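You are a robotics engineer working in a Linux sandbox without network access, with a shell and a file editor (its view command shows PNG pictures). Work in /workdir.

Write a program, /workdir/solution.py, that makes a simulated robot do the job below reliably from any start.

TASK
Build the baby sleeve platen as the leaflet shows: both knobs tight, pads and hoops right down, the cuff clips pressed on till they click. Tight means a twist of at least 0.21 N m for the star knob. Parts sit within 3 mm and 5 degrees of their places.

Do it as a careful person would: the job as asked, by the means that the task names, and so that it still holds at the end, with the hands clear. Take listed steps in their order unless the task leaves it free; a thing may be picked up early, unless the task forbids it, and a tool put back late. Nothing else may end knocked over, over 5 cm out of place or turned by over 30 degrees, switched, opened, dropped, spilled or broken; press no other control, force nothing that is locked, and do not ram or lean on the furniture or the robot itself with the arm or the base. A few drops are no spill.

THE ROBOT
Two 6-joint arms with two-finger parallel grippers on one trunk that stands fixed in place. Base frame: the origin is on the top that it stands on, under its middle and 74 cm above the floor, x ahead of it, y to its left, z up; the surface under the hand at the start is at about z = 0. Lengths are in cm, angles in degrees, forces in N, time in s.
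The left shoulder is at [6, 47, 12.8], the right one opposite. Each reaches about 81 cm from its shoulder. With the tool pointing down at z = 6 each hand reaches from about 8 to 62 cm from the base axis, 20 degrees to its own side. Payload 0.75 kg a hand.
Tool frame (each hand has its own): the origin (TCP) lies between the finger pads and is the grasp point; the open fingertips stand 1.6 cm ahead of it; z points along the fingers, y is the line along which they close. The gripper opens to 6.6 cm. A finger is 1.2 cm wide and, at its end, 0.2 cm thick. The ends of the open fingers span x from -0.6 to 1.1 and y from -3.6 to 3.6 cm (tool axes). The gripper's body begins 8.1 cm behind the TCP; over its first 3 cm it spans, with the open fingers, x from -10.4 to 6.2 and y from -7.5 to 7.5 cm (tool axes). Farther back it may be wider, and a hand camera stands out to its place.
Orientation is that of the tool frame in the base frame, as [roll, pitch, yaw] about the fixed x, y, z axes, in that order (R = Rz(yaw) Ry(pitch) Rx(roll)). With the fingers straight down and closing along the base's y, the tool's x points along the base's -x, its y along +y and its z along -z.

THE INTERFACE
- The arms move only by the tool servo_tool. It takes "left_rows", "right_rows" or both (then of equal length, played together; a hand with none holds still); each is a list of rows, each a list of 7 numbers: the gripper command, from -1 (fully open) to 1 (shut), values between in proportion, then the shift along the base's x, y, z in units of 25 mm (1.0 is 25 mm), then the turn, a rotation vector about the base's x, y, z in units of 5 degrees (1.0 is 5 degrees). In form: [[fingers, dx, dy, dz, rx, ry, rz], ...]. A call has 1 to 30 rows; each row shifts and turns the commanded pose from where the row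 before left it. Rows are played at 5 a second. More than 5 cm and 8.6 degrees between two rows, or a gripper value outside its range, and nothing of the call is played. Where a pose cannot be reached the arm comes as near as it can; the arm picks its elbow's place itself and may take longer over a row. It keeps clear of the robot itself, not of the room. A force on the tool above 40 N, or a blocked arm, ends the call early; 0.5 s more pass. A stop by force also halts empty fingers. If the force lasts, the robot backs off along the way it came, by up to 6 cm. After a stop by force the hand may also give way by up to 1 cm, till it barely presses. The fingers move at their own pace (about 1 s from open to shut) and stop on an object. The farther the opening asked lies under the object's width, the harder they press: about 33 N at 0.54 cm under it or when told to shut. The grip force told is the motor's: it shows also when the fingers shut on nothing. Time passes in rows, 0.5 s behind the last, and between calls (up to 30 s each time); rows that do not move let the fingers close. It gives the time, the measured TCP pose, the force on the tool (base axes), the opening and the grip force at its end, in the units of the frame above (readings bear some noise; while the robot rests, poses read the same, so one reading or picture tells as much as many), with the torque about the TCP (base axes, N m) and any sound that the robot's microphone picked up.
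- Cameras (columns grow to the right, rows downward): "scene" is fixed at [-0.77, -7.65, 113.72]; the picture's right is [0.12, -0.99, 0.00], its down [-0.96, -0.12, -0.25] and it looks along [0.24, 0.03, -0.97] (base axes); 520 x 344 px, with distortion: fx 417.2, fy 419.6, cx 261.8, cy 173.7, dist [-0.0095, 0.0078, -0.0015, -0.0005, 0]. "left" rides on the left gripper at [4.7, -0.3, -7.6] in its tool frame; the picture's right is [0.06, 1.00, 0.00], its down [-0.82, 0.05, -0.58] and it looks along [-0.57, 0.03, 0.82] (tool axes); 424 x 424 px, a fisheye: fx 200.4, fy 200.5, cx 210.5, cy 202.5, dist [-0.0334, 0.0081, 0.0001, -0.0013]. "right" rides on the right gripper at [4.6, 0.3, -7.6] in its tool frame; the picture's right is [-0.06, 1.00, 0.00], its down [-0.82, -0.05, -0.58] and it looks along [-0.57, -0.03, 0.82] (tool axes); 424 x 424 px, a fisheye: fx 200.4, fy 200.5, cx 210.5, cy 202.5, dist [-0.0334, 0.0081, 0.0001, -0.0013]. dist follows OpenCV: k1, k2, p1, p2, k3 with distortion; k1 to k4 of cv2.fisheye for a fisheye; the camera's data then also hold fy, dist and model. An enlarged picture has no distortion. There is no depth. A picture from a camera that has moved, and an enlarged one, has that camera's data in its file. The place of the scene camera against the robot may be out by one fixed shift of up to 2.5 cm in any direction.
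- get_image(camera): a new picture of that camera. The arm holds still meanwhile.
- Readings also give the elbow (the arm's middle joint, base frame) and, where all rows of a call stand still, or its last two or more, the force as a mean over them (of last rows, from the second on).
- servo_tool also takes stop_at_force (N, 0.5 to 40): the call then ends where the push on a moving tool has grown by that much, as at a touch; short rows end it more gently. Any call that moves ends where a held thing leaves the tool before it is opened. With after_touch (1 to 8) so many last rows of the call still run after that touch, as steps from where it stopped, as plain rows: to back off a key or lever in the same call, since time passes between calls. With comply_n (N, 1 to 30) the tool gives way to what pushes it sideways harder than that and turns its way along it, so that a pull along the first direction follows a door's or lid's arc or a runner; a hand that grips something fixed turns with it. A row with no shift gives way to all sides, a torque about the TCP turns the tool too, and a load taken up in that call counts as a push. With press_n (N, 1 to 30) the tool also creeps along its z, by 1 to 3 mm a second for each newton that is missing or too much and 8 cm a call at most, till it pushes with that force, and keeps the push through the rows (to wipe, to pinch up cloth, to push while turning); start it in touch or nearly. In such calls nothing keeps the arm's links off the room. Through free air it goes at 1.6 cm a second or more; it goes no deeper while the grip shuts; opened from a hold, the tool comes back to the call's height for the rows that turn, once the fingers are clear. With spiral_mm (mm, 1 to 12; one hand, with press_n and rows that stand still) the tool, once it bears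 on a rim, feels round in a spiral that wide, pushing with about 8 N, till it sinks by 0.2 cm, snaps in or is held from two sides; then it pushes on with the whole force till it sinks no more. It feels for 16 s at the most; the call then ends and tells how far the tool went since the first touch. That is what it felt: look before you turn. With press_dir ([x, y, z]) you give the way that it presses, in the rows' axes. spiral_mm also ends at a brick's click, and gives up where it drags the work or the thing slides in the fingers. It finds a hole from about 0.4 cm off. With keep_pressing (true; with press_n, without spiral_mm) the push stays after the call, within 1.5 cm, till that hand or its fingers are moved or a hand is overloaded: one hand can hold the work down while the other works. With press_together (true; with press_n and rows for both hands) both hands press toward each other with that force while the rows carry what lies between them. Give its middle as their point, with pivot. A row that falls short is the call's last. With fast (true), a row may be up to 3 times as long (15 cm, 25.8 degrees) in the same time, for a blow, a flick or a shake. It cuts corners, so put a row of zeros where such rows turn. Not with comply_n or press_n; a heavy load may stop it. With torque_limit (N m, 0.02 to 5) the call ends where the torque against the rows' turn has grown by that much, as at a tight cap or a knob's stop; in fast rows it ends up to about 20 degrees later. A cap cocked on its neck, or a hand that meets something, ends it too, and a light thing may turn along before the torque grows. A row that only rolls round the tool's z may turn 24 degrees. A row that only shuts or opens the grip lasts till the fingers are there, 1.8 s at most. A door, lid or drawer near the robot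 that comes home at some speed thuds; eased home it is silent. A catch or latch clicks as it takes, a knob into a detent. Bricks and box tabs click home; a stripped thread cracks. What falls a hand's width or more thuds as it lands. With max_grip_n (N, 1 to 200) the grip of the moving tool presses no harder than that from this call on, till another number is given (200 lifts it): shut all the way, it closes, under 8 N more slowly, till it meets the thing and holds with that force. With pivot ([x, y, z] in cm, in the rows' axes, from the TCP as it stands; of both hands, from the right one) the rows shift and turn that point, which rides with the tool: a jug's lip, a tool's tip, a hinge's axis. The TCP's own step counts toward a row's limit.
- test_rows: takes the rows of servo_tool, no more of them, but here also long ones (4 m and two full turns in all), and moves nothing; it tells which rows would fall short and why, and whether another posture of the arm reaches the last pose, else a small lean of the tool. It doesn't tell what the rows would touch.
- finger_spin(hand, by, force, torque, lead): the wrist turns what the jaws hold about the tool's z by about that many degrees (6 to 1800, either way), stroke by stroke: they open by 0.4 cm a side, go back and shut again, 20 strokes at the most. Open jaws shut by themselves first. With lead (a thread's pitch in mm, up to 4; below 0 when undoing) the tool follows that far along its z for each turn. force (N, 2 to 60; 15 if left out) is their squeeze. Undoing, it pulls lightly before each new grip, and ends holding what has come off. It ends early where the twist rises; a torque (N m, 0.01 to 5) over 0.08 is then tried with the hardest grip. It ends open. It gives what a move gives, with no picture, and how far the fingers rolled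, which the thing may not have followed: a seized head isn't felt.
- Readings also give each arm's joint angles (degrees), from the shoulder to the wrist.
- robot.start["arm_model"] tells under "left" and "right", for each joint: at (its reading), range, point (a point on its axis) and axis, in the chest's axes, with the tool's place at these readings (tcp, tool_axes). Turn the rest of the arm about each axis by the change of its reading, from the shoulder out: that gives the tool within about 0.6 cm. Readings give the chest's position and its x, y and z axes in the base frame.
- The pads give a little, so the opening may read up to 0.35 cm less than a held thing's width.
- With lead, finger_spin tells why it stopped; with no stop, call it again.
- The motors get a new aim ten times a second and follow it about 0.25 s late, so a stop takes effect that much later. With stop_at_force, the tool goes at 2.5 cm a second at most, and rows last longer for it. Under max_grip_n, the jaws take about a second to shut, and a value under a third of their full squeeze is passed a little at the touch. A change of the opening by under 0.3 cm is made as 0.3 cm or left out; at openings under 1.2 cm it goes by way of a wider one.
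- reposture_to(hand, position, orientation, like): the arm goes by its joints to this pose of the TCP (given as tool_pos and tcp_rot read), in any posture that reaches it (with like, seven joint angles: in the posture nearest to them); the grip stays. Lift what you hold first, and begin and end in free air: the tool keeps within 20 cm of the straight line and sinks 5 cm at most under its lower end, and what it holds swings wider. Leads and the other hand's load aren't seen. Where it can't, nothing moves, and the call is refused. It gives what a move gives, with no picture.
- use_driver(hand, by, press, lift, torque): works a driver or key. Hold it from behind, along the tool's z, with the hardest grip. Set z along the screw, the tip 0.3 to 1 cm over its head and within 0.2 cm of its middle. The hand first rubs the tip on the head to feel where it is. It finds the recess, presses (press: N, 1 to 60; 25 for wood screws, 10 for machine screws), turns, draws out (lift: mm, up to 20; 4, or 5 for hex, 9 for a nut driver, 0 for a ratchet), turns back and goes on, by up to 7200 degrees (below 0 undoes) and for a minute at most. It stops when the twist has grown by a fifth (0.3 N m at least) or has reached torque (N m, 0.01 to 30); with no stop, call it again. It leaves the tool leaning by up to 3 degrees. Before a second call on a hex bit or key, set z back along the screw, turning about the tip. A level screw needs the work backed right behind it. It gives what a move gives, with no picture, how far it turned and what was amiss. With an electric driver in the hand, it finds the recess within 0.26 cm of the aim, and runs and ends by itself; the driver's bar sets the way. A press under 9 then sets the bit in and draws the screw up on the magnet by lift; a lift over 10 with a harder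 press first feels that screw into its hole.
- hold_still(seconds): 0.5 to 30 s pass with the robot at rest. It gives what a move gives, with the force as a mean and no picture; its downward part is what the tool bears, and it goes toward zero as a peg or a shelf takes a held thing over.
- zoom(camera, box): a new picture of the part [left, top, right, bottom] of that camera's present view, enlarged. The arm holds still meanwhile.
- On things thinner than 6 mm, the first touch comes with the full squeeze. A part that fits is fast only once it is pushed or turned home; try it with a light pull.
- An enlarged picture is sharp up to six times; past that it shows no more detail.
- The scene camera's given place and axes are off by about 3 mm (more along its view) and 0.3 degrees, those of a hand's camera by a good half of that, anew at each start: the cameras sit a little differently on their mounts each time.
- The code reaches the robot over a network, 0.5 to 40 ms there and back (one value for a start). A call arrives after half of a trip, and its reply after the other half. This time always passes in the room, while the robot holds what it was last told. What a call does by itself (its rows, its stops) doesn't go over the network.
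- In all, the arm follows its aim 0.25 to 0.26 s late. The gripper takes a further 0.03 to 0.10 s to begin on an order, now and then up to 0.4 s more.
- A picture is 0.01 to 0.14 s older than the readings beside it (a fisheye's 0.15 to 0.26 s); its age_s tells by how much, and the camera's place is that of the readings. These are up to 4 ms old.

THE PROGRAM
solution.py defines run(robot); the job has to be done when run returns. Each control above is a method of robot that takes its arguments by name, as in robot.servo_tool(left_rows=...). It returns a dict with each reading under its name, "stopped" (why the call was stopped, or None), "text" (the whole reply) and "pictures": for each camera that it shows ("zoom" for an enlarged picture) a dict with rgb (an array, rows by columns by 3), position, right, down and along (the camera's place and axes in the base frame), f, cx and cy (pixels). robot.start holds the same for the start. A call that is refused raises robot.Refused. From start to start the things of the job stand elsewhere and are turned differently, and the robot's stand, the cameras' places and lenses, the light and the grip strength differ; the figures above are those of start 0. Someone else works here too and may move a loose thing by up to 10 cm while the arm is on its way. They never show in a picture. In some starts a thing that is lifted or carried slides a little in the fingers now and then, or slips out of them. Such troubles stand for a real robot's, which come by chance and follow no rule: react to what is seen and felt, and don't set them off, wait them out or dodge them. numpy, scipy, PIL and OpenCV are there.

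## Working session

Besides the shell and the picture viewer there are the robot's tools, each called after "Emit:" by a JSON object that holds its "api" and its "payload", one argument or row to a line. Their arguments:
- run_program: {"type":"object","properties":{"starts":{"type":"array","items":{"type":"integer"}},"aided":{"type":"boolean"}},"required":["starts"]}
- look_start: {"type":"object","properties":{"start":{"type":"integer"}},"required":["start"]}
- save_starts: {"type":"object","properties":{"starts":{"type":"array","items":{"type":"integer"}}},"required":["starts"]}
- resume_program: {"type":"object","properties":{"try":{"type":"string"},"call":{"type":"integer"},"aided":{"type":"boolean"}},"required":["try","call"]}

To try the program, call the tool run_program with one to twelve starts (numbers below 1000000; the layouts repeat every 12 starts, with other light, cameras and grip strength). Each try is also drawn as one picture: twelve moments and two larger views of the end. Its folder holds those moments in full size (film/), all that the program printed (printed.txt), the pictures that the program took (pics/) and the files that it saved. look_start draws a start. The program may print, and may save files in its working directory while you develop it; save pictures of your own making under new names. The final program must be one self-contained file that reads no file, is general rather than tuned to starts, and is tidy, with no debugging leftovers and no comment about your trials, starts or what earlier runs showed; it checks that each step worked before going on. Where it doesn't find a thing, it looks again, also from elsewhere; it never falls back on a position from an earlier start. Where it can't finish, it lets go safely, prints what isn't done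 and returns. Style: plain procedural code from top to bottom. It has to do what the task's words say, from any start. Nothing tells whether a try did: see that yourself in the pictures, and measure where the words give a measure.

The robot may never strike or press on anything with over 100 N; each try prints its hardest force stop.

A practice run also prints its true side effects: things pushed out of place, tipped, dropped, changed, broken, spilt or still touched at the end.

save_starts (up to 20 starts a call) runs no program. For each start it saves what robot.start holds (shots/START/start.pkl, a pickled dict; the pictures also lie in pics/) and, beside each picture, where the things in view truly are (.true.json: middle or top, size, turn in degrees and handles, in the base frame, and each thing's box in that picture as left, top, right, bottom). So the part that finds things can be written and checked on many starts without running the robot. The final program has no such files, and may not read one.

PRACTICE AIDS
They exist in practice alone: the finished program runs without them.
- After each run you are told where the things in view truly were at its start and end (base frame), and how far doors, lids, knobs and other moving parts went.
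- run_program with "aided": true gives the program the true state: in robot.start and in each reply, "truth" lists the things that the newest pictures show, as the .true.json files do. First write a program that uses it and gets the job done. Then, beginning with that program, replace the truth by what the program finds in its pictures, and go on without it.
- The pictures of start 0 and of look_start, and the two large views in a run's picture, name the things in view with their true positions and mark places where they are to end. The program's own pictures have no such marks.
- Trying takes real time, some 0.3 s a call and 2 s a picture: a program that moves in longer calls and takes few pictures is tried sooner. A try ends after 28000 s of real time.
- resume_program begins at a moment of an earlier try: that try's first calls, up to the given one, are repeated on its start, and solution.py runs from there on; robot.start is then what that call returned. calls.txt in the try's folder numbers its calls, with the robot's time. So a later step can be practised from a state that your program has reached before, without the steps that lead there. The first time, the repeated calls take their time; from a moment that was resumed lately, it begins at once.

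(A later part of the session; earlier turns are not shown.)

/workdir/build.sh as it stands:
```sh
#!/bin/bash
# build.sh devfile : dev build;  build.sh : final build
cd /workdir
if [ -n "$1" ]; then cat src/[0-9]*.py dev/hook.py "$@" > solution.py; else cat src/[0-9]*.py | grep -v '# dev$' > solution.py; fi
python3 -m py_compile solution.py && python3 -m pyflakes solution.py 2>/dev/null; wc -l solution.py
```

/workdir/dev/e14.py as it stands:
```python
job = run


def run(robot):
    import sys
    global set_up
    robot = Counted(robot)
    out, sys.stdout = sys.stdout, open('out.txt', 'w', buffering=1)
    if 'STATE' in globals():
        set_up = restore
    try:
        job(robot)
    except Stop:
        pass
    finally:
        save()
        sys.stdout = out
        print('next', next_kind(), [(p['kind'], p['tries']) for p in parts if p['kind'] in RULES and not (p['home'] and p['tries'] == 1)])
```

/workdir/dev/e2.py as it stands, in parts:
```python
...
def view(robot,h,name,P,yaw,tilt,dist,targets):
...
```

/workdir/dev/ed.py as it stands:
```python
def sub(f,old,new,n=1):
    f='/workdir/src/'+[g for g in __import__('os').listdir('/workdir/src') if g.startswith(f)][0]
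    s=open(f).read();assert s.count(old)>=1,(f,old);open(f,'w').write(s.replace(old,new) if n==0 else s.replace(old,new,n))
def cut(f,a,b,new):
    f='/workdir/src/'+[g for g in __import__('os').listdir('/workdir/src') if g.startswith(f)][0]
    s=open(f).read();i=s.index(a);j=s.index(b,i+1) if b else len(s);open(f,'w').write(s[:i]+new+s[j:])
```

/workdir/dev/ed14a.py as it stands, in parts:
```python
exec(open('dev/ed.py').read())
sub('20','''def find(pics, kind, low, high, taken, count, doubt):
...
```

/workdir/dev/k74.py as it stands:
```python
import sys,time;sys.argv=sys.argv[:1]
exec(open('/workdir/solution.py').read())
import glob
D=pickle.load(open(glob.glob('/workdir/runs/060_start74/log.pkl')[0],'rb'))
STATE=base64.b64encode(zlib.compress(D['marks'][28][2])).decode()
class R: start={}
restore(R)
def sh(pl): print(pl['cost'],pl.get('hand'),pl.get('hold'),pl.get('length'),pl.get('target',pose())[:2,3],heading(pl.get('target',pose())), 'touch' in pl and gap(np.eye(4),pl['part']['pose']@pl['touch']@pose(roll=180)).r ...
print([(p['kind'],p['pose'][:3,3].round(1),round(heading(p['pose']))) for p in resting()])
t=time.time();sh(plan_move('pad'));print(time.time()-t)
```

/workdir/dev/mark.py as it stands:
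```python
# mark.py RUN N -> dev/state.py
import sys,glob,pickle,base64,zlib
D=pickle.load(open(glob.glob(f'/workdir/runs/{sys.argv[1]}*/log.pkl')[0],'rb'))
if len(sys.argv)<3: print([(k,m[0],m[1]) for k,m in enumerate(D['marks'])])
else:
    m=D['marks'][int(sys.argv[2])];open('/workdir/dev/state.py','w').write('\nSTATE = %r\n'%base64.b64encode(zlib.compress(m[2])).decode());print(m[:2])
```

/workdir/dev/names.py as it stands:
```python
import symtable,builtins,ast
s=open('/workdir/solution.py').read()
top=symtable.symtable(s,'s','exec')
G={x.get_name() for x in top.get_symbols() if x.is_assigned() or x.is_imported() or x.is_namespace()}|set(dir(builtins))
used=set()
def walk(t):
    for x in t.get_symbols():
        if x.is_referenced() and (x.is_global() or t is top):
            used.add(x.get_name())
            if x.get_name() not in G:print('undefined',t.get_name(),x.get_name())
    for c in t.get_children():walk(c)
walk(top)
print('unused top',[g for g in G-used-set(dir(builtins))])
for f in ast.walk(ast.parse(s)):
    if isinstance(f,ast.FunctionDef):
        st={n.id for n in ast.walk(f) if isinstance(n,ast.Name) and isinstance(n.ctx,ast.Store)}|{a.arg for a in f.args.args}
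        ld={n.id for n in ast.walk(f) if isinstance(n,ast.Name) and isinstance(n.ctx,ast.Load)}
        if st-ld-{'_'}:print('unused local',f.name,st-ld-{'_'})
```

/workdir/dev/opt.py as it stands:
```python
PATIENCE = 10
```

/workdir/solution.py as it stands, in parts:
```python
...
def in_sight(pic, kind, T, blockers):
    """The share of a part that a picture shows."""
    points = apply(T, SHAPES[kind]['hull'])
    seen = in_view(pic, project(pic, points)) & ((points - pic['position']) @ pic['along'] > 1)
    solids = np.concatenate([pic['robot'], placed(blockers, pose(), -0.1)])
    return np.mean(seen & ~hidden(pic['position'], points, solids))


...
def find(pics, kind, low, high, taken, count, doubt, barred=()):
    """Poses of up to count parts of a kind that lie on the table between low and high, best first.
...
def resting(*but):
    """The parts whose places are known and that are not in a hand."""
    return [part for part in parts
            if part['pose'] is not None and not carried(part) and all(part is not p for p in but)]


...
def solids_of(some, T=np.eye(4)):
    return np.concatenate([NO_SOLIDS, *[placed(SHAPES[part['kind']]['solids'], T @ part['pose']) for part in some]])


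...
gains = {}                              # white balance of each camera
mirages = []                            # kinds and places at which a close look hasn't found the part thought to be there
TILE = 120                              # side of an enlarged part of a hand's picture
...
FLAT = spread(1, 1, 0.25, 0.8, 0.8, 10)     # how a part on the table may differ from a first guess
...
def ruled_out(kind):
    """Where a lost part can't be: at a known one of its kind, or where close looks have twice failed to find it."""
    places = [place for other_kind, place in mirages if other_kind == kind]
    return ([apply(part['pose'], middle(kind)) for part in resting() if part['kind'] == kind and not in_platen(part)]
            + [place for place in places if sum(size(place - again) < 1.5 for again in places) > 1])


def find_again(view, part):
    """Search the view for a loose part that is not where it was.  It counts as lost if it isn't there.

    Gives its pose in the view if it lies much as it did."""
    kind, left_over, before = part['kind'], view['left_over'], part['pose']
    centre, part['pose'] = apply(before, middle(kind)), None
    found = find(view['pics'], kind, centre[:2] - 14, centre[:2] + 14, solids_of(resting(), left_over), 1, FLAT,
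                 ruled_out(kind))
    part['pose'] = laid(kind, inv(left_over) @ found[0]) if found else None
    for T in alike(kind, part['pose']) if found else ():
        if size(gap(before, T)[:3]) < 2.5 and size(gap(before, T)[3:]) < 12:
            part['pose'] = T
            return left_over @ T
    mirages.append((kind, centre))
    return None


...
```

Emit:
{"api": "resume_program", "payload": {
  "try": "060_start74",
  "call": 1010
}}

```text
start 74: the program ran to its end; ended at 2625 s after 706 calls; force stops 0; side effects: none; picture: runs/061_start74/film.png
truly, at the start (base frame, cm): platen base middle [23.8, -4.0, 3.2], turned -88.0 degrees; bed riser middle [28.8, 20.1, 1.5], turned -87.0 degrees; sleeve bed middle [15.2, 24.6, 0.8], turned 57.0 degrees; bed pad middle [37.2, 1.1, 0.5], turned -92.0 degrees; small hoop middle [46.9, 16.3, 0.7], turned -86.0 degrees; bed riser middle [4.2, -25.4, 1.5], turned -106.0 degrees; sleeve bed middle [22.7, -34.1, 0.8], turned -102.0 degrees; bed pad middle [42.9, -21.4, 0.5], turned -125.0 degrees; small hoop middle [52.2, -38.2, 0.7], turned -166.0 degrees; bridge bar middle [43.8, -2.4, 0.5], turned 4.0 degrees; cuff clip middle [33.2, 39.0, 1.4], turned -116.0 degrees; star knob middle [43.5, 35.5, 1.2], turned 16.0 degrees; cuff clip middle [34.4, -42.0, 0.8], turned 95.0 degrees; star knob middle [40.8, -55.0, 1.2], turned 36.0 degrees; leaflet middle [66.6, -2.6, 13.3], turned -90.0 degrees
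truly, at the end (base frame, cm): platen base middle [23.8, -4.0, 3.2], turned -88.0 degrees; bed riser middle [19.3, -4.4, 2.5], turned -88.0 degrees; sleeve bed middle [28.1, -0.5, 4.8], turned -87.0 degrees; bed pad middle [19.0, 3.6, 5.7], turned -88.0 degrees; small hoop middle [19.0, 3.5, 5.1], turned -87.0 degrees; bed riser middle [28.3, -4.1, 2.5], turned -88.0 degrees; sleeve bed middle [19.2, -0.8, 4.8], turned -87.0 degrees; bed pad middle [27.9, 3.9, 5.7], turned -87.0 degrees; small hoop middle [27.9, 3.9, 5.1], turned 93.0 degrees; bridge bar middle [24.2, -12.2, 4.9], turned 92.0 degrees; cuff clip middle [28.4, -8.4, 5.8], turned -87.0 degrees; star knob middle [28.6, -12.1, 6.6], turned -14.0 degrees; cuff clip middle [19.5, -8.7, 5.8], turned -88.0 degrees; star knob middle [19.6, -12.5, 6.6], turned -16.0 degrees
next None []
```

```bash
cd /workdir; grep -n 'PLAN\|Trying\|raked' runs/061_start74/out.txt | cut -c1-200 | head -40; python3 dev/mark.py 060_start84 37; ./build.sh dev/opt.py dev/state.py dev/e14.py
```

```text
3:PLAN pad left rake None [36.2 16.3  0. ] 7.6 t 1595.6
20:Trying again: the pad is not where it was
29:PLAN pad left rake None [36.4 16.3  0. ] 8.4 t 1619.8
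47:Trying again: the pad is not where it was
62:PLAN pad right rake None [36.  11.8  0. ] 9.3 t 1652.2
91:  raked [-0.06 -0.07 -0.14 -0.04 -0.03  0.19] [-1.2, -3.8, 1.4] 0.0
92:  raked [-0.07  0.37  0.05  0.6  -0.48  0.18] [-2.5, -3.2, 0.3] 0.0
93:  raked [ 0.31  0.11  0.06  0.82 -0.31 -0.33] [-2.3, -3.6, 0.6] 0.0
94:  raked [ 0.29  0.17  0.03  0.8  -0.38 -0.43] [-3.1, -2.8, -0.4] 0.0
95:  raked [ 0.73 -0.17 -0.03  0.26 -0.59 -0.48] [-2.6, -3.0, 0.1] 0.0
96:  raked [ 0.54  0.02 -0.07  0.45 -0.6  -0.56] [-2.1, -3.1, 0.3] 0.0
97:  raked [ 0.43  0.08 -0.13  0.36 -0.48 -0.28] [-2.2, -3.0, 0.5] 0.0
98:  raked [ 0.45  0.01 -0.17  0.56 -0.5  -0.05] [-2.6, -4.9, 0.9] 0.0
99:  raked [ 0.28  0.34 -0.05  0.46 -0.47  0.01] [-2.9, -3.8, -0.4] 0.0
100:  raked [ 0.61  0.01 -0.1   0.44 -0.46 -0.54] [-3.0, -4.3, -0.3] 0.0
101:  raked [ 0.58  0.09 -0.12  0.45 -0.36 -0.44] [-2.7, -5.2, -0.3] 0.0
102:  raked [ 0.26  0.32 -0.17  0.56 -0.28 -0.31] [1.0, 0.4, 0.5] 0.0
111:PLAN pad left 9 True [-7.8 -4.5  5.2] 5.4 t 1698.8
200:PLAN hoop right 7 True [-7.8  4.5  4.4] 4.2 t 1770.2
290:PLAN hoop left 9 True [-7.8 -4.5  4.4] 5.8 t 1859.4
380:PLAN clip left 2 True [4.6 4.5 4.4] 6.1 t 1946.8
571:Trying again: the clip won't go onto its seat
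587:PLAN clip right 0 True [4.6 4.5 4.4] 5.3 t 2334.8
683:PLAN clip right 23 False [ 27. -48.   0.] 14.6 t 2452.8
728:PLAN clip right 0 True [ 4.6 -4.5  4.4] 3.1 t 2497.2
('hoop', 1617)
2805 solution.py
```

Emit:
{"api": "resume_program", "payload": {
  "try": "060_start84",
  "call": 1617
}}

```text
start 84: the program ran to its end; ended at 3287 s after 483 calls; force stops 0; side effects: none; picture: runs/062_start84/film.png
truly, at the start (base frame, cm): platen base middle [20.5, -1.9, 3.2], turned 94.0 degrees; bed riser middle [28.1, 26.2, 1.5], turned -87.0 degrees; sleeve bed middle [18.5, 25.5, 0.8], turned -81.0 degrees; bed pad middle [44.2, 3.2, 0.5], turned -171.0 degrees; small hoop middle [44.4, 30.7, 0.7], turned 171.0 degrees; bed riser middle [1.6, -26.8, 1.5], turned -70.0 degrees; sleeve bed middle [23.1, -33.6, 0.8], turned -85.0 degrees; bed pad middle [34.9, -15.5, 0.5], turned -100.0 degrees; small hoop middle [38.7, -35.5, 0.7], turned 175.0 degrees; bridge bar middle [42.7, -18.2, 0.5], turned -180.0 degrees; cuff clip middle [34.6, 42.1, 0.8], turned -172.0 degrees; star knob middle [46.5, 46.5, 1.2], turned -146.0 degrees; cuff clip middle [38.8, -48.4, 0.8], turned -112.0 degrees; star knob middle [44.9, -48.5, 1.2], turned -3.0 degrees; folded teal shirt middle [36.2, 89.7, 6.5], turned -90.0 degrees
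truly, at the end (base frame, cm): platen base middle [27.4, -2.9, 3.2], turned 83.0 degrees; bed riser middle [31.9, -3.2, 2.5], turned 83.0 degrees; sleeve bed middle [31.4, -6.7, 4.8], turned 83.0 degrees; bed pad middle [21.9, -10.1, 5.7], turned 83.0 degrees; small hoop middle [30.9, -11.1, 5.1], turned -97.0 degrees; bed riser middle [23.0, -2.1, 2.5], turned 84.0 degrees; sleeve bed middle [22.5, -5.7, 4.8], turned 83.0 degrees; bed pad middle [30.8, -11.1, 5.7], turned 83.0 degrees; small hoop middle [21.9, -10.1, 5.1], turned -97.0 degrees; bridge bar middle [28.4, 5.3, 4.9], turned 83.0 degrees; cuff clip middle [23.4, 2.1, 5.8], turned 83.0 degrees; star knob middle [23.9, 5.9, 6.5], turned -148.0 degrees; cuff clip middle [32.4, 1.2, 5.8], turned 83.0 degrees; star knob middle [32.8, 4.8, 6.5], turned -6.0 degrees
next None []
```

```bash
cd /workdir; sed -n 1,90p runs/061_start74/out.txt | grep -v '\[rec' | cut -c1-170; grep -n 'PLAN\|Trying\|astray' runs/062_start84/out.txt | cut -c1-260
```

```text
  MARK 0 pad call 1010
  plan pad [50.]
PLAN pad left rake None [36.2 16.3  0. ] 7.6 t 1595.6
  travel left [ -51.   44.   51.  -30.   84. -130.] ways 1 room 2.7 2.4
  orient platen [ 0.18 -0.05 -0.02 -0.04  0.05 -0.26] 0.7 594 sd [0.02 0.02 0.03 0.2  0.11 0.11] [np.float64(0.8), np.float64(-0.2)]
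    surprise 1.9
  orient loose [-0.05  0.08  0.07  0.16  0.03  0.17] 1.0 22 sd [0.21 0.54 0.54 1.72 1.99 0.86] []
  measure pad [ 0.09 -0.1  -0.01 -0.01  0.   -0.11] 1.0 44 [1.0, 0.64, 0.87, 0.57, 0.5]
    steered [ 0.07 -0.07  0.12] [-0.3 -0.  -0.3] 
  orient platen [ 0.16 -0.01  0.04  0.33 -0.03 -0.19] 0.77 414 sd [0.02 0.02 0.01 0.16 0.09 0.13] [np.float64(0.5), np.float64(-0.3)]
    surprise 2.1
  orient loose [-0.04 -0.02 -0.01  0.02  0.09 -0.09] 0.94 16 sd [0.27 0.62 0.49 1.66 1.94 1.15] []
  measure pad [-0.07  0.02  0.    0.01  0.   -1.19] 0.53 18 [0.53]
Trying again: the pad is not where it was
  MARK 1 pad call 1025
  travel left [  0. -20. 100.   0. 100.   0.] ways 1 room 2.0 1.3
  travel right [-15.  -5.  75.   0. 110.   0.] ways 1 room 5.8 2.5
  find pad [35.4  5.3  0.4] 0 85 0.94 189 0.81 0.9
  find pad [35.6  8.1  0.4] 0 85 0.6 135 0.62 0.95
  find pad [35.2  3.1  0.4] 0 85 0.66 121 0.63 0.86
  plan pad [50.]
PLAN pad left rake None [36.4 16.3  0. ] 8.4 t 1619.8
  travel right [  0. -20. 100.   0. 100.   0.] ways 1 room 6.3 2.5
  travel left [ -50.   44.   51.  -30.   84. -130.] ways 1 room 2.7 2.4
  orient platen [ 0.12 -0.07  0.01  0.   -0.11  0.06] 0.67 537 sd [0.02 0.02 0.03 0.19 0.11 0.11] [np.float64(0.7), np.float64(-0.3)]
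    surprise 0.9
  orient loose [0.   0.05 0.04 0.11 0.06 0.1 ] 1.0 26 sd [0.17 0.56 0.52 1.71 1.97 0.75] []
  measure pad [-0.   -0.12 -0.01 -0.01 -0.01 -0.19] 0.79 41 [0.79, 0.59, 0.61, 0.53, 0.51]
    steered [-0.01 -0.11  0.19] [-0.2 -0.3 -0.1] 
  orient platen [ 0.06  0.01  0.05  0.31  0.31 -0.18] 0.78 420 sd [0.02 0.02 0.02 0.15 0.09 0.13] [np.float64(0.5), np.float64(0.2)]
    surprise 1.8
  orient loose [ 0.02 -0.02 -0.02 -0.04  0.02 -0.19] 0.93 14 sd [0.32 0.62 0.49 1.66 1.93 1.32] []
  measure pad [-0.14  0.05  0.01  0.02  0.01 -1.23] 0.57 17 [0.57]
Trying again: the pad is not where it was
  MARK 2 pad call 1054
  travel left [  0. -20. 100.   0. 100.   0.] ways 1 room 1.7 1.0
  travel right [-15.  -5.  75.   0. 110.   0.] ways 1 room 5.8 2.5
  find pad [35.4  5.4  0.4] 0 85 0.94 188 0.81 0.9
  find pad [35.7  8.5  0.4] 0 85 0.58 134 0.6 0.98
  find pad [35.1  2.4  0.4] 0 85 0.64 116 0.57 0.83
  travel left [  0. -20. 100.   0. 100.   0.] ways 1 room 8.9 2.5
  travel right [-15. -20. 100.   0. 100.   0.] ways 1 room 5.9 2.5
  find pad [35.4  5.3  0.4] 0 85 0.94 188 0.82 0.9
  find pad [35.6  8.3  0.4] 0 85 0.58 133 0.62 0.98
  find pad [35.1  2.8  0.4] 0 85 0.65 119 0.6 0.86
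  plan pad [50.]
PLAN pad right rake None [36.  11.8  0. ] 9.3 t 1652.2
  travel right [ 46.  29.  79.  28.  73. 131.] ways 1 room 2.7 2.4
  orient platen [ 0.11 -0.03 -0.01  0.04 -0.07  0.15] 0.71 498 sd [0.02 0.02 0.02 0.13 0.14 0.11] [np.float64(0.5), np.float64(0.4)]
    surprise 0.6
  orient loose [-0.02  0.    0.09 -0.54  0.08  0.16] 0.72 72 sd [0.09 0.7  0.23 1.23 1.98 0.29] []
    surprise 0.2
  measure pad [ 0.27  2.57  0.07  0.31 -0.15 -0.02] 0.99 188 [0.7, 0.8, 0.61, 0.99, 0.57]
    steered [ 0.05  0.13 -0.03] [ 0.3 -0.   0.1] 
  orient platen [ 0.    0.11 -0.02  0.33  0.49 -0.18] 0.71 294 sd [0.04 0.02 0.02 0.18 0.17 0.21] [np.float64(0.4), np.float64(0.5)]
    surprise 2.0
  orient loose [-0.02  0.06  0.04 -0.29  0.06  0.14] 1.0 78 sd [0.07 0.03 0.14 0.84 1.96 0.29] []
    surprise 0.3
  measure pad [ 0.01  0.    0.02  0.14 -0.01 -0.  ] 1.0 143 [1.0]
    steered [-0.03  0.04  0.01] [ 0.1  0.3 -0. ] 
  orient platen [-0.02  0.07 -0.04  0.19  0.29 -0.01] 0.75 250 sd [0.03 0.02 0.02 0.18 0.2  0.2 ] [np.float64(0.6), np.float64(0.3)]
    surprise 0.9
  orient loose [-0.    0.04  0.03 -0.14 -0.02  0.02] 1.0 66 sd [0.07 0.03 0.13 0.84 1.95 0.35] []
    surprise 0.1
  measure pad [0.02 0.   0.03 0.18 0.   0.  ] 1.0 120 [1.0]
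  closed in [-0.06  0.04 -0.05  0.2   0.22 -0.13]
139:  astray hoop [(np.float32(2.12), array([ 37.6, -15.3,   4.5]), 139, 29), (np.float32(2.06), array([ 37.6, -15.3,   4.5]), 139, 29), (np.float32(1.97), array([ 37.6, -15.3,   4.5]), 139, 29), (np.float32(1.97), array([ 37.6, -15.3,   4.5]), 139, 29)]
144:PLAN hoop right 7 True [-7.8  4.5  4.4] 3.5 t 2720.9
233:PLAN hoop left 4 True [-7.8 -4.5  4.4] 8.4 t 2822.2
322:PLAN clip right 23 False [ 27. -48.   0.] 15.3 t 2974.7
368:PLAN clip right 3 True [ 4.6 -4.5  4.4] 3.1 t 3029.1
460:PLAN clip left 29 False [27.6 37.   0.8] 25.4 t 3118.8
505:PLAN clip left 23 False [27. 36.  0.] 14.4 t 3164.9
550:PLAN clip left 0 True [4.6 4.5 4.4] 3.1 t 3200.1
```

```bash
cd /workdir; sed -n 380,600p runs/061_start74/out.txt | grep -v '\[rec\|surprise\|orient loose' | cut -c1-150 | head -150
```

```text
PLAN clip left 2 True [4.6 4.5 4.4] 6.1 t 1946.8
  travel left [-27. -11. 126.  14.  65.  81.] ways 1 room 2.8 2.5
  orient platen [-0.17 -0.89 -0.57 -0.52 -0.11  0.19] 0.49 737 sd [0.03 0.14 0.05 0.17 0.24 0.25] [np.float64(0.5), np.float64(-0.4)]
  measure clip [ 0.03 -0.03 -0.02  0.07 -0.08 -0.15] 0.98 106 [0.98]
  cover 0.9
    steered [-0.01  0.06  0.04] [ 0.  -0.2  0.1] 
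  orient platen [ 0.1   0.38  0.74  0.28 -0.44 -0.08] 0.2 259 sd [0.05 0.2  0.06 0.16 0.25 0.35] [np.float64(0.9), np.float64(0.1)]
  measure clip [-0.01  0.    0.1   0.12 -0.19  0.03] 0.96 100 [0.96]
  cover 0.89
    steered [0.02 0.03 0.1 ] [-0.4 -0.2 -0.2] 
  orient platen [ 0.25 -0.38  0.69 -0.52 -0.58  0.11] 0.14 113 sd [0.13 0.29 0.16 0.61 0.42 0.89] [np.float64(0.8), np.float64(0.2)]
  measure clip [-0.07 -0.05 -0.08  0.14 -0.17  0.21] 0.89 78 [0.89]
  cover 0.91
  closed in [ 0.04  0.    0.12 -0.68 -0.21 -0.13]
  width 2.48 33.6
  load clip [-0.01  0.    0.01  0.04 -0.33 -0.6 ] 1.0 80 
  MARK 13 clip held call 1363
  view (array([ 0.1, -3. ]), np.float64(0.04))
  travel left [ -67.   52.   28.   -7.   85. -160.] ways 1 room 1.5 1.2
  orient platen [-0.03  0.2  -0.09 -0.05  0.28 -0.  ] 0.71 706 sd [0.02 0.01 0.01 0.08 0.16 0.08] [np.float64(0.4), np.float64(-0.0)]
  load clip [-0.02  0.03  0.01 -0.   -0.37 -0.44] 0.92 94 
  support 12 [-0.    0.02  0.02 -0.02 -0.11  0.12] 0.73 997 [0.01 0.01 0.01 0.07 0.1  0.06]
  support 1 [-0.02 -0.    0.01  0.06  0.03 -0.21] 0.89 149 [0.01 0.01 0.03 0.17 0.2  0.07]
    steered [ 0.01  0.05 -0.2 ] [-0.1 -0.1  0.1] 
  load clip [-0.01  0.03  0.01 -0.02 -0.45 -0.38] 0.76 78 
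  support 1 [-0.07  0.01 -0.07  0.04  0.02  0.06] 0.92 71 [0.01 0.04 0.03 0.24 0.3  0.08]
    steered [ 0.06 -0.1   0.14] [-0.4 -0.1 -0.1] 
    entered [ 0.03 -0.19 -0.15] [0.7, -0.8, 3.4]
    lower [ 0.03 -0.16  0.64 -0.78 -0.01  0.09] [2.0, -4.1, 5.4] None
    lower [-0.09 -0.09  0.63 -0.67 -0.19  0.04] [-0.8, 1.6, 5.7] None
    lower [-0.05 -0.12  0.63 -0.78  0.19  0.03] [-2.9, 3.1, 5.0] None
    lower [-0.05 -0.19  0.63 -0.98 -0.12  0.2 ] [0.0, 0.5, 7.1] None
  load clip [ 0.27  0.02 -0.11  0.07 -6.59 -0.43] 0.8 61 SLIPPED
  support 1 [-0.02  0.   -0.    0.02 -0.01  0.11] 0.95 89 [0.01 0.06 0.04 0.2  0.31 0.06]
  state [[0.11, -0.02, 1.17], [0.12, -0.02, 1.16]] [0.2 5.1 0.2]
  view (array([-0.1,  3. ]), np.float64(0.04))
  travel left [ -63.   29.   72.  -12.   59. -153.] ways 1 room 1.7 1.0
  orient platen [ 0.02 -0.04 -0.05 -0.06  0.27 -0.07] 0.68 680 sd [0.02 0.01 0.01 0.1  0.18 0.11] [np.float64(0.6), np.float64(-0.3)]
  load clip [-0.05  0.01  0.06 -0.07 -0.04 -0.48] 0.95 77 
  support 12 [-0.02 -0.02 -0.04  0.24  0.   -0.09] 0.72 1072 [0.   0.01 0.01 0.07 0.1  0.07]
  support 1 [-0.01  0.   -0.    0.01  0.01 -0.01] 0.94 245 [0.   0.01 0.02 0.14 0.18 0.05]
    steered [ 0.05 -0.11  0.06] [ 0.1 -0.1 -0.1] 
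  load clip [-0.05  0.    0.03 -0.15  0.99 -0.37] 0.91 70 SLIPPED
  support 1 [ 0.    0.01 -0.02  0.04  0.01 -0.01] 0.98 94 [0.01 0.03 0.03 0.18 0.27 0.06]
    steered [-0.03 -0.    0.01] [0.  0.2 0.1] 
    entered [-0.17 -0.29 -0.05] [0.0, 0.7, 4.0]
    lower [-0.17 -0.25  0.75 -1.08 -0.25 -0.05] [-0.8, 2.7, 11.0] None
  load clip [ 0.01 -0.01 -0.02 -0.1  -0.03  0.37] 0.91 69 
  support 1 [ 0.    0.01 -0.01  0.01 -0.   -0.  ] 0.99 92 [0.01 0.04 0.04 0.16 0.28 0.06]
  state [[0.32, -0.17, 1.19], [0.29, -0.17, 1.18]] [ 0.2 -1.1 -0.4]
  view (array([2.9, 3.1]), np.float64(0.05))
  travel left [ -60.   32.   66.  -12.   63. -151.] ways 1 room 1.5 0.9
  orient platen [-0.01 -0.05 -0.02 -0.05  0.03  0.3 ] 0.73 659 sd [0.02 0.01 0.02 0.11 0.13 0.11] [np.float64(0.9), np.float64(-0.4)]
  load clip [-0.04  0.    0.03 -0.09  0.08 -0.06] 0.97 91 
  support 12 [-0.01 -0.01 -0.02  0.18  0.13 -0.23] 0.77 1275 [0.   0.   0.01 0.07 0.05 0.05]
  support 1 [-0.    0.01 -0.   -0.14 -0.12  0.15] 0.97 336 [0.   0.01 0.02 0.15 0.16 0.04]
    steered [-0.18 -0.02  0.04] [ 0.1  0.2 -0.2] 
  load clip [ 0.01 -0.01 -0.02 -0.11 -0.02  0.38] 0.83 64 
  support 1 [-0.03  0.   -0.02  0.09  0.02 -0.03] 0.97 100 [0.01 0.03 0.03 0.19 0.24 0.05]
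    steered [-0.04 -0.05 -0.05] [-0.   0.4  0.4] 
    entered [-0.12 -0.16 -0.  ] [-0.9, 0.9, 4.0]
    lower [-0.09 -0.23  0.8  -1.03 -0.05  0.18] [-1.0, 1.8, 10.6] None
  load clip [-0.03  0.    0.02 -0.16  0.01 -0.03] 0.89 68 
  support 1 [-0.    0.    0.    0.03 -0.01  0.06] 0.99 93 [0.01 0.03 0.03 0.18 0.25 0.05]
  state [[0.43, -0.1, 1.15], [0.46, -0.1, 1.17]] [-0.2 -1.2  0.5]
  view (array([ 0.2, -3. ]), np.float64(0.05))
  travel left [ -66.   45.   38.   -9.   78. -159.] ways 2 room 1.1 0.8
  orient platen [ 0.05  0.04  0.01 -0.03  0.33 -0.14] 0.74 777 sd [0.03 0.01 0.02 0.09 0.25 0.1 ] [np.float64(0.5), np.float64(-0.1)]
  load clip [-0.07  0.01  0.09 -0.27  0.    0.24] 0.97 76 
  support 12 [-0.01  0.02 -0.06  0.03  0.35 -0.08] 0.76 1311 [0.   0.   0.01 0.05 0.11 0.04]
  support 1 [ 0.    0.01 -0.02 -0.05 -0.04  0.02] 0.93 297 [0.   0.01 0.02 0.16 0.19 0.06]
    steered [-0.04  0.12 -0.13] [0.3 0.2 0.3] 
  load clip [-0.04  0.01  0.04 -0.25 -0.01  0.01] 0.94 73 
  support 1 [ 0.05  0.01  0.02  0.07 -0.02  0.11] 0.98 100 [0.01 0.03 0.03 0.18 0.28 0.06]
    steered [-0.04  0.04  0.14] [-0.   0.  -0.2] 
    entered [ 0.   -0.04 -0.19] [0.2, -1.4, 0.6]
    lower [ 0.03 -0.04  0.57 -0.61 -0.25 -0.11] [-0.2, 1.9, 7.4] None
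  load clip [-0.04  0.01  0.03 -0.22 -0.01 -0.01] 0.93 71 
  support 1 [ 0.02  0.02 -0.    0.12  0.01  0.02] 0.95 92 [0.01 0.03 0.03 0.16 0.29 0.06]
  state [[-0.09, 0.03, 1.0], [-0.1, 0.03, 0.98]] [ 0.2 -0.7 -0.1]
  view (array([-3.1,  2.9]), np.float64(0.05))
  travel left [ -67.   27.   74.  -10.   59. -157.] ways 1 room 1.8 1.1
  orient platen [-0.02  0.    0.03 -0.12  0.32 -0.21] 0.71 643 sd [0.02 0.01 0.02 0.1  0.2  0.13] [np.float64(0.5), np.float64(-0.1)]
  load clip [-0.06 -0.01  0.07 -0.05 -0.08  0.47] 0.92 71 
  support 12 [-0.02 -0.03 -0.07  0.06  0.75 -0.2 ] 0.69 922 [0.01 0.01 0.01 0.07 0.13 0.09]
  support 1 [-0.02 -0.04  0.04 -0.03 -0.09  0.07] 0.86 254 [0.01 0.01 0.02 0.17 0.2  0.05]
    steered [ 0.05  0.01 -0.29] [ 0.3  0.2 -0.2] 
  load clip [-0.04  0.    0.04 -0.22 -0.02  0.03] 0.92 71 
  support 1 [ 0.01  0.   -0.    0.09 -0.03  0.04] 0.9 88 [0.01 0.04 0.03 0.17 0.29 0.05]
    steered [-0.   -0.04 -0.05] [ 0.  -0.1 -0.1] 
    entered [-0.12 -0.12 -0.07] [0.3, 0.3, 5.3]
    lower [-0.1  -0.11  0.73 -0.39  0.12  0.21] [-0.4, 2.7, 9.6] None
  load clip [-0.06  0.01  0.06 -0.25 -0.01  0.15] 0.92 71 
  support 1 [-0.01  0.   -0.01  0.07 -0.02  0.  ] 0.87 84 [0.01 0.05 0.03 0.15 0.3  0.06]
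  state [[0.11, 0.07, 1.11], [0.12, 0.07, 1.12]] [-0.1 -0.5  0.1]
  view (array([-2.9, -3.1]), np.float64(0.05))
  travel left [ -69.   41.   50.   -8.   68. -161.] ways 2 room 1.2 0.9
  orient platen [ 0.05 -0.    0.02 -0.02  0.07 -0.04] 0.71 676 sd [0.03 0.01 0.02 0.08 0.24 0.1 ] [np.float64(0.5), np.float64(-0.0)]
  load clip [-0.08 -0.03  0.09  0.03 -0.08  0.65] 0.94 89 
  support 12 [-0.03  0.02 -0.02 -0.06  0.22  0.06] 0.72 1104 [0.   0.   0.01 0.04 0.12 0.04]
  support 1 [-0.    0.   -0.   -0.02  0.05 -0.3 ] 0.93 255 [0.   0.01 0.02 0.17 0.18 0.05]
    steered [0.09 0.01 0.09] [-0.3 -0.1  0.2] 
  load clip [-0.06  0.01  0.07 -0.28 -0.01  0.25] 0.88 69 
  support 1 [ 0.03  0.    0.01  0.11 -0.05  0.12] 0.98 97 [0.01 0.03 0.03 0.21 0.27 0.06]
    steered [ 0.03 -0.02 -0.09] [ 0.1  0.  -0.3] 
    entered [-0.04 -0.02 -0.12] [-1.4, 1.7, 7.3]
    lower [-0.03 -0.02  0.67 -0.43  0.11  0.06] [0.8, 2.1, 7.6] None
  load clip [-0.06  0.    0.06 -0.24 -0.04  0.18] 0.93 71 
  support 1 [ 0.03 -0.   -0.    0.07 -0.01  0.04] 1.0 97 [0.01 0.03 0.03 0.18 0.28 0.05]
  state [[0.05, -0.24, 1.1], [0.05, -0.23, 1.1]] [-0.  -0.6  0.1]
Trying again: the clip won't go onto its seat
  MARK 14 clip call 1530
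  travel left [-61.  45.  43.  12.  91.  88.] ways 2 room 2.1 1.2
  orient platen [ 0.01 -0.11  0.06  0.01 -0.21  0.14] 0.74 501 sd [0.04 0.01 0.02 0.14 0.18 0.15] [np.float64(0.6), np.float64(-0.1)]
  load clip [-0.07 -0.    0.07 -0.23 -0.06  0.65] 0.97 58 
    steered [ 0.1  -0.07  0.16] [-0.  -0.4 -0. ] 
    lower [ 0.05 -0.12  1.4  -0.21 -0.24  0.03] [-0.1, -1.8, 1.4] None
    lower [-0.07  0.12  0.72  0.29  0.05 -0.11] [0.1, 0.4, 0.4] None
    lower [-0.03  0.03  0.5   0.29  0.05 -0.11] [-1.5, 5.5, 0.9] None
    lower [ 0.04 -0.18  0.46 -0.24 -0.36 -0.36] [-0.4, -1.3, 8.7] None
  plan clip [50.  50.   5.3  5.8]
PLAN clip right 0 True [4.6 4.5 4.4] 5.3 t 2334.8
  travel left [  0. -20. 100.   0. 100.   0.] ways 1 room 3.4 2.5
  travel right [  57.   52.   29.   -1.   99. -151.] ways 1 room 4.9 2.5
  orient platen [-0.03  0.12  0.04 -0.01 -0.07 -0.02] 0.76 726 sd [0.02 0.01 0.01 0.11 0.13 0.13] [np.float64(0.4), np.float64(-0.4)]
  measure clip [ 0.03 -0.    0.07 -0.34  0.2  -0.21] 0.88 109 [0.88]
  cover 0.78
  find clip [38.9  0.1  1.3] 0 30 0.88 109 0.78 1.0
  find clip [39.8 -1.5  1.2] 0 30 0.48 59 0.52 1.0
```

```bash
cd /workdir; cat > dev/ed14b.py <<'EOF'
exec(open('dev/ed.py').read())
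sub('50','''    found = find(view['pics'], kind, centre[:2] - 14, centre[:2] + 14, solids_of(resting(), left_over), 1, FLAT,
                 ruled_out(kind))
''','''    taken = solids_of(resting(), left_over)
    found = find(view['pics'], kind, centre[:2] - 14, centre[:2] + 14, taken, 1, FLAT, ruled_out(kind))
''')
sub('50','''    mirages.append((kind, centre))
''','''    if in_sight(view['pics'][0], kind, left_over @ before, taken) > 0.55:
        mirages.append((kind, centre))
''')
sub('50',"# kinds and places at which a close look hasn't found the part thought to be there","# kinds and places at which a close look hasn't found the expected part")
EOF
python3 dev/ed14b.py && ./build.sh && python3 dev/names.py; grep -n '.\{121,\}' solution.py; ./build.sh dev/opt.py dev/e14.py; python3 dev/k74.py | tail -2; cp -r src dev/src_ctx14a
```

```text
2650 solution.py
unused top ['run', 'POCKET_X', 'BED_X']
2804 solution.py
7.590291012069814 left rake 11.0 [36.23 16.34] 84.8290420620372 [ 35.1  -1.8   1.7 -31.7   1.4 -96.5]
1.91115140914917
```

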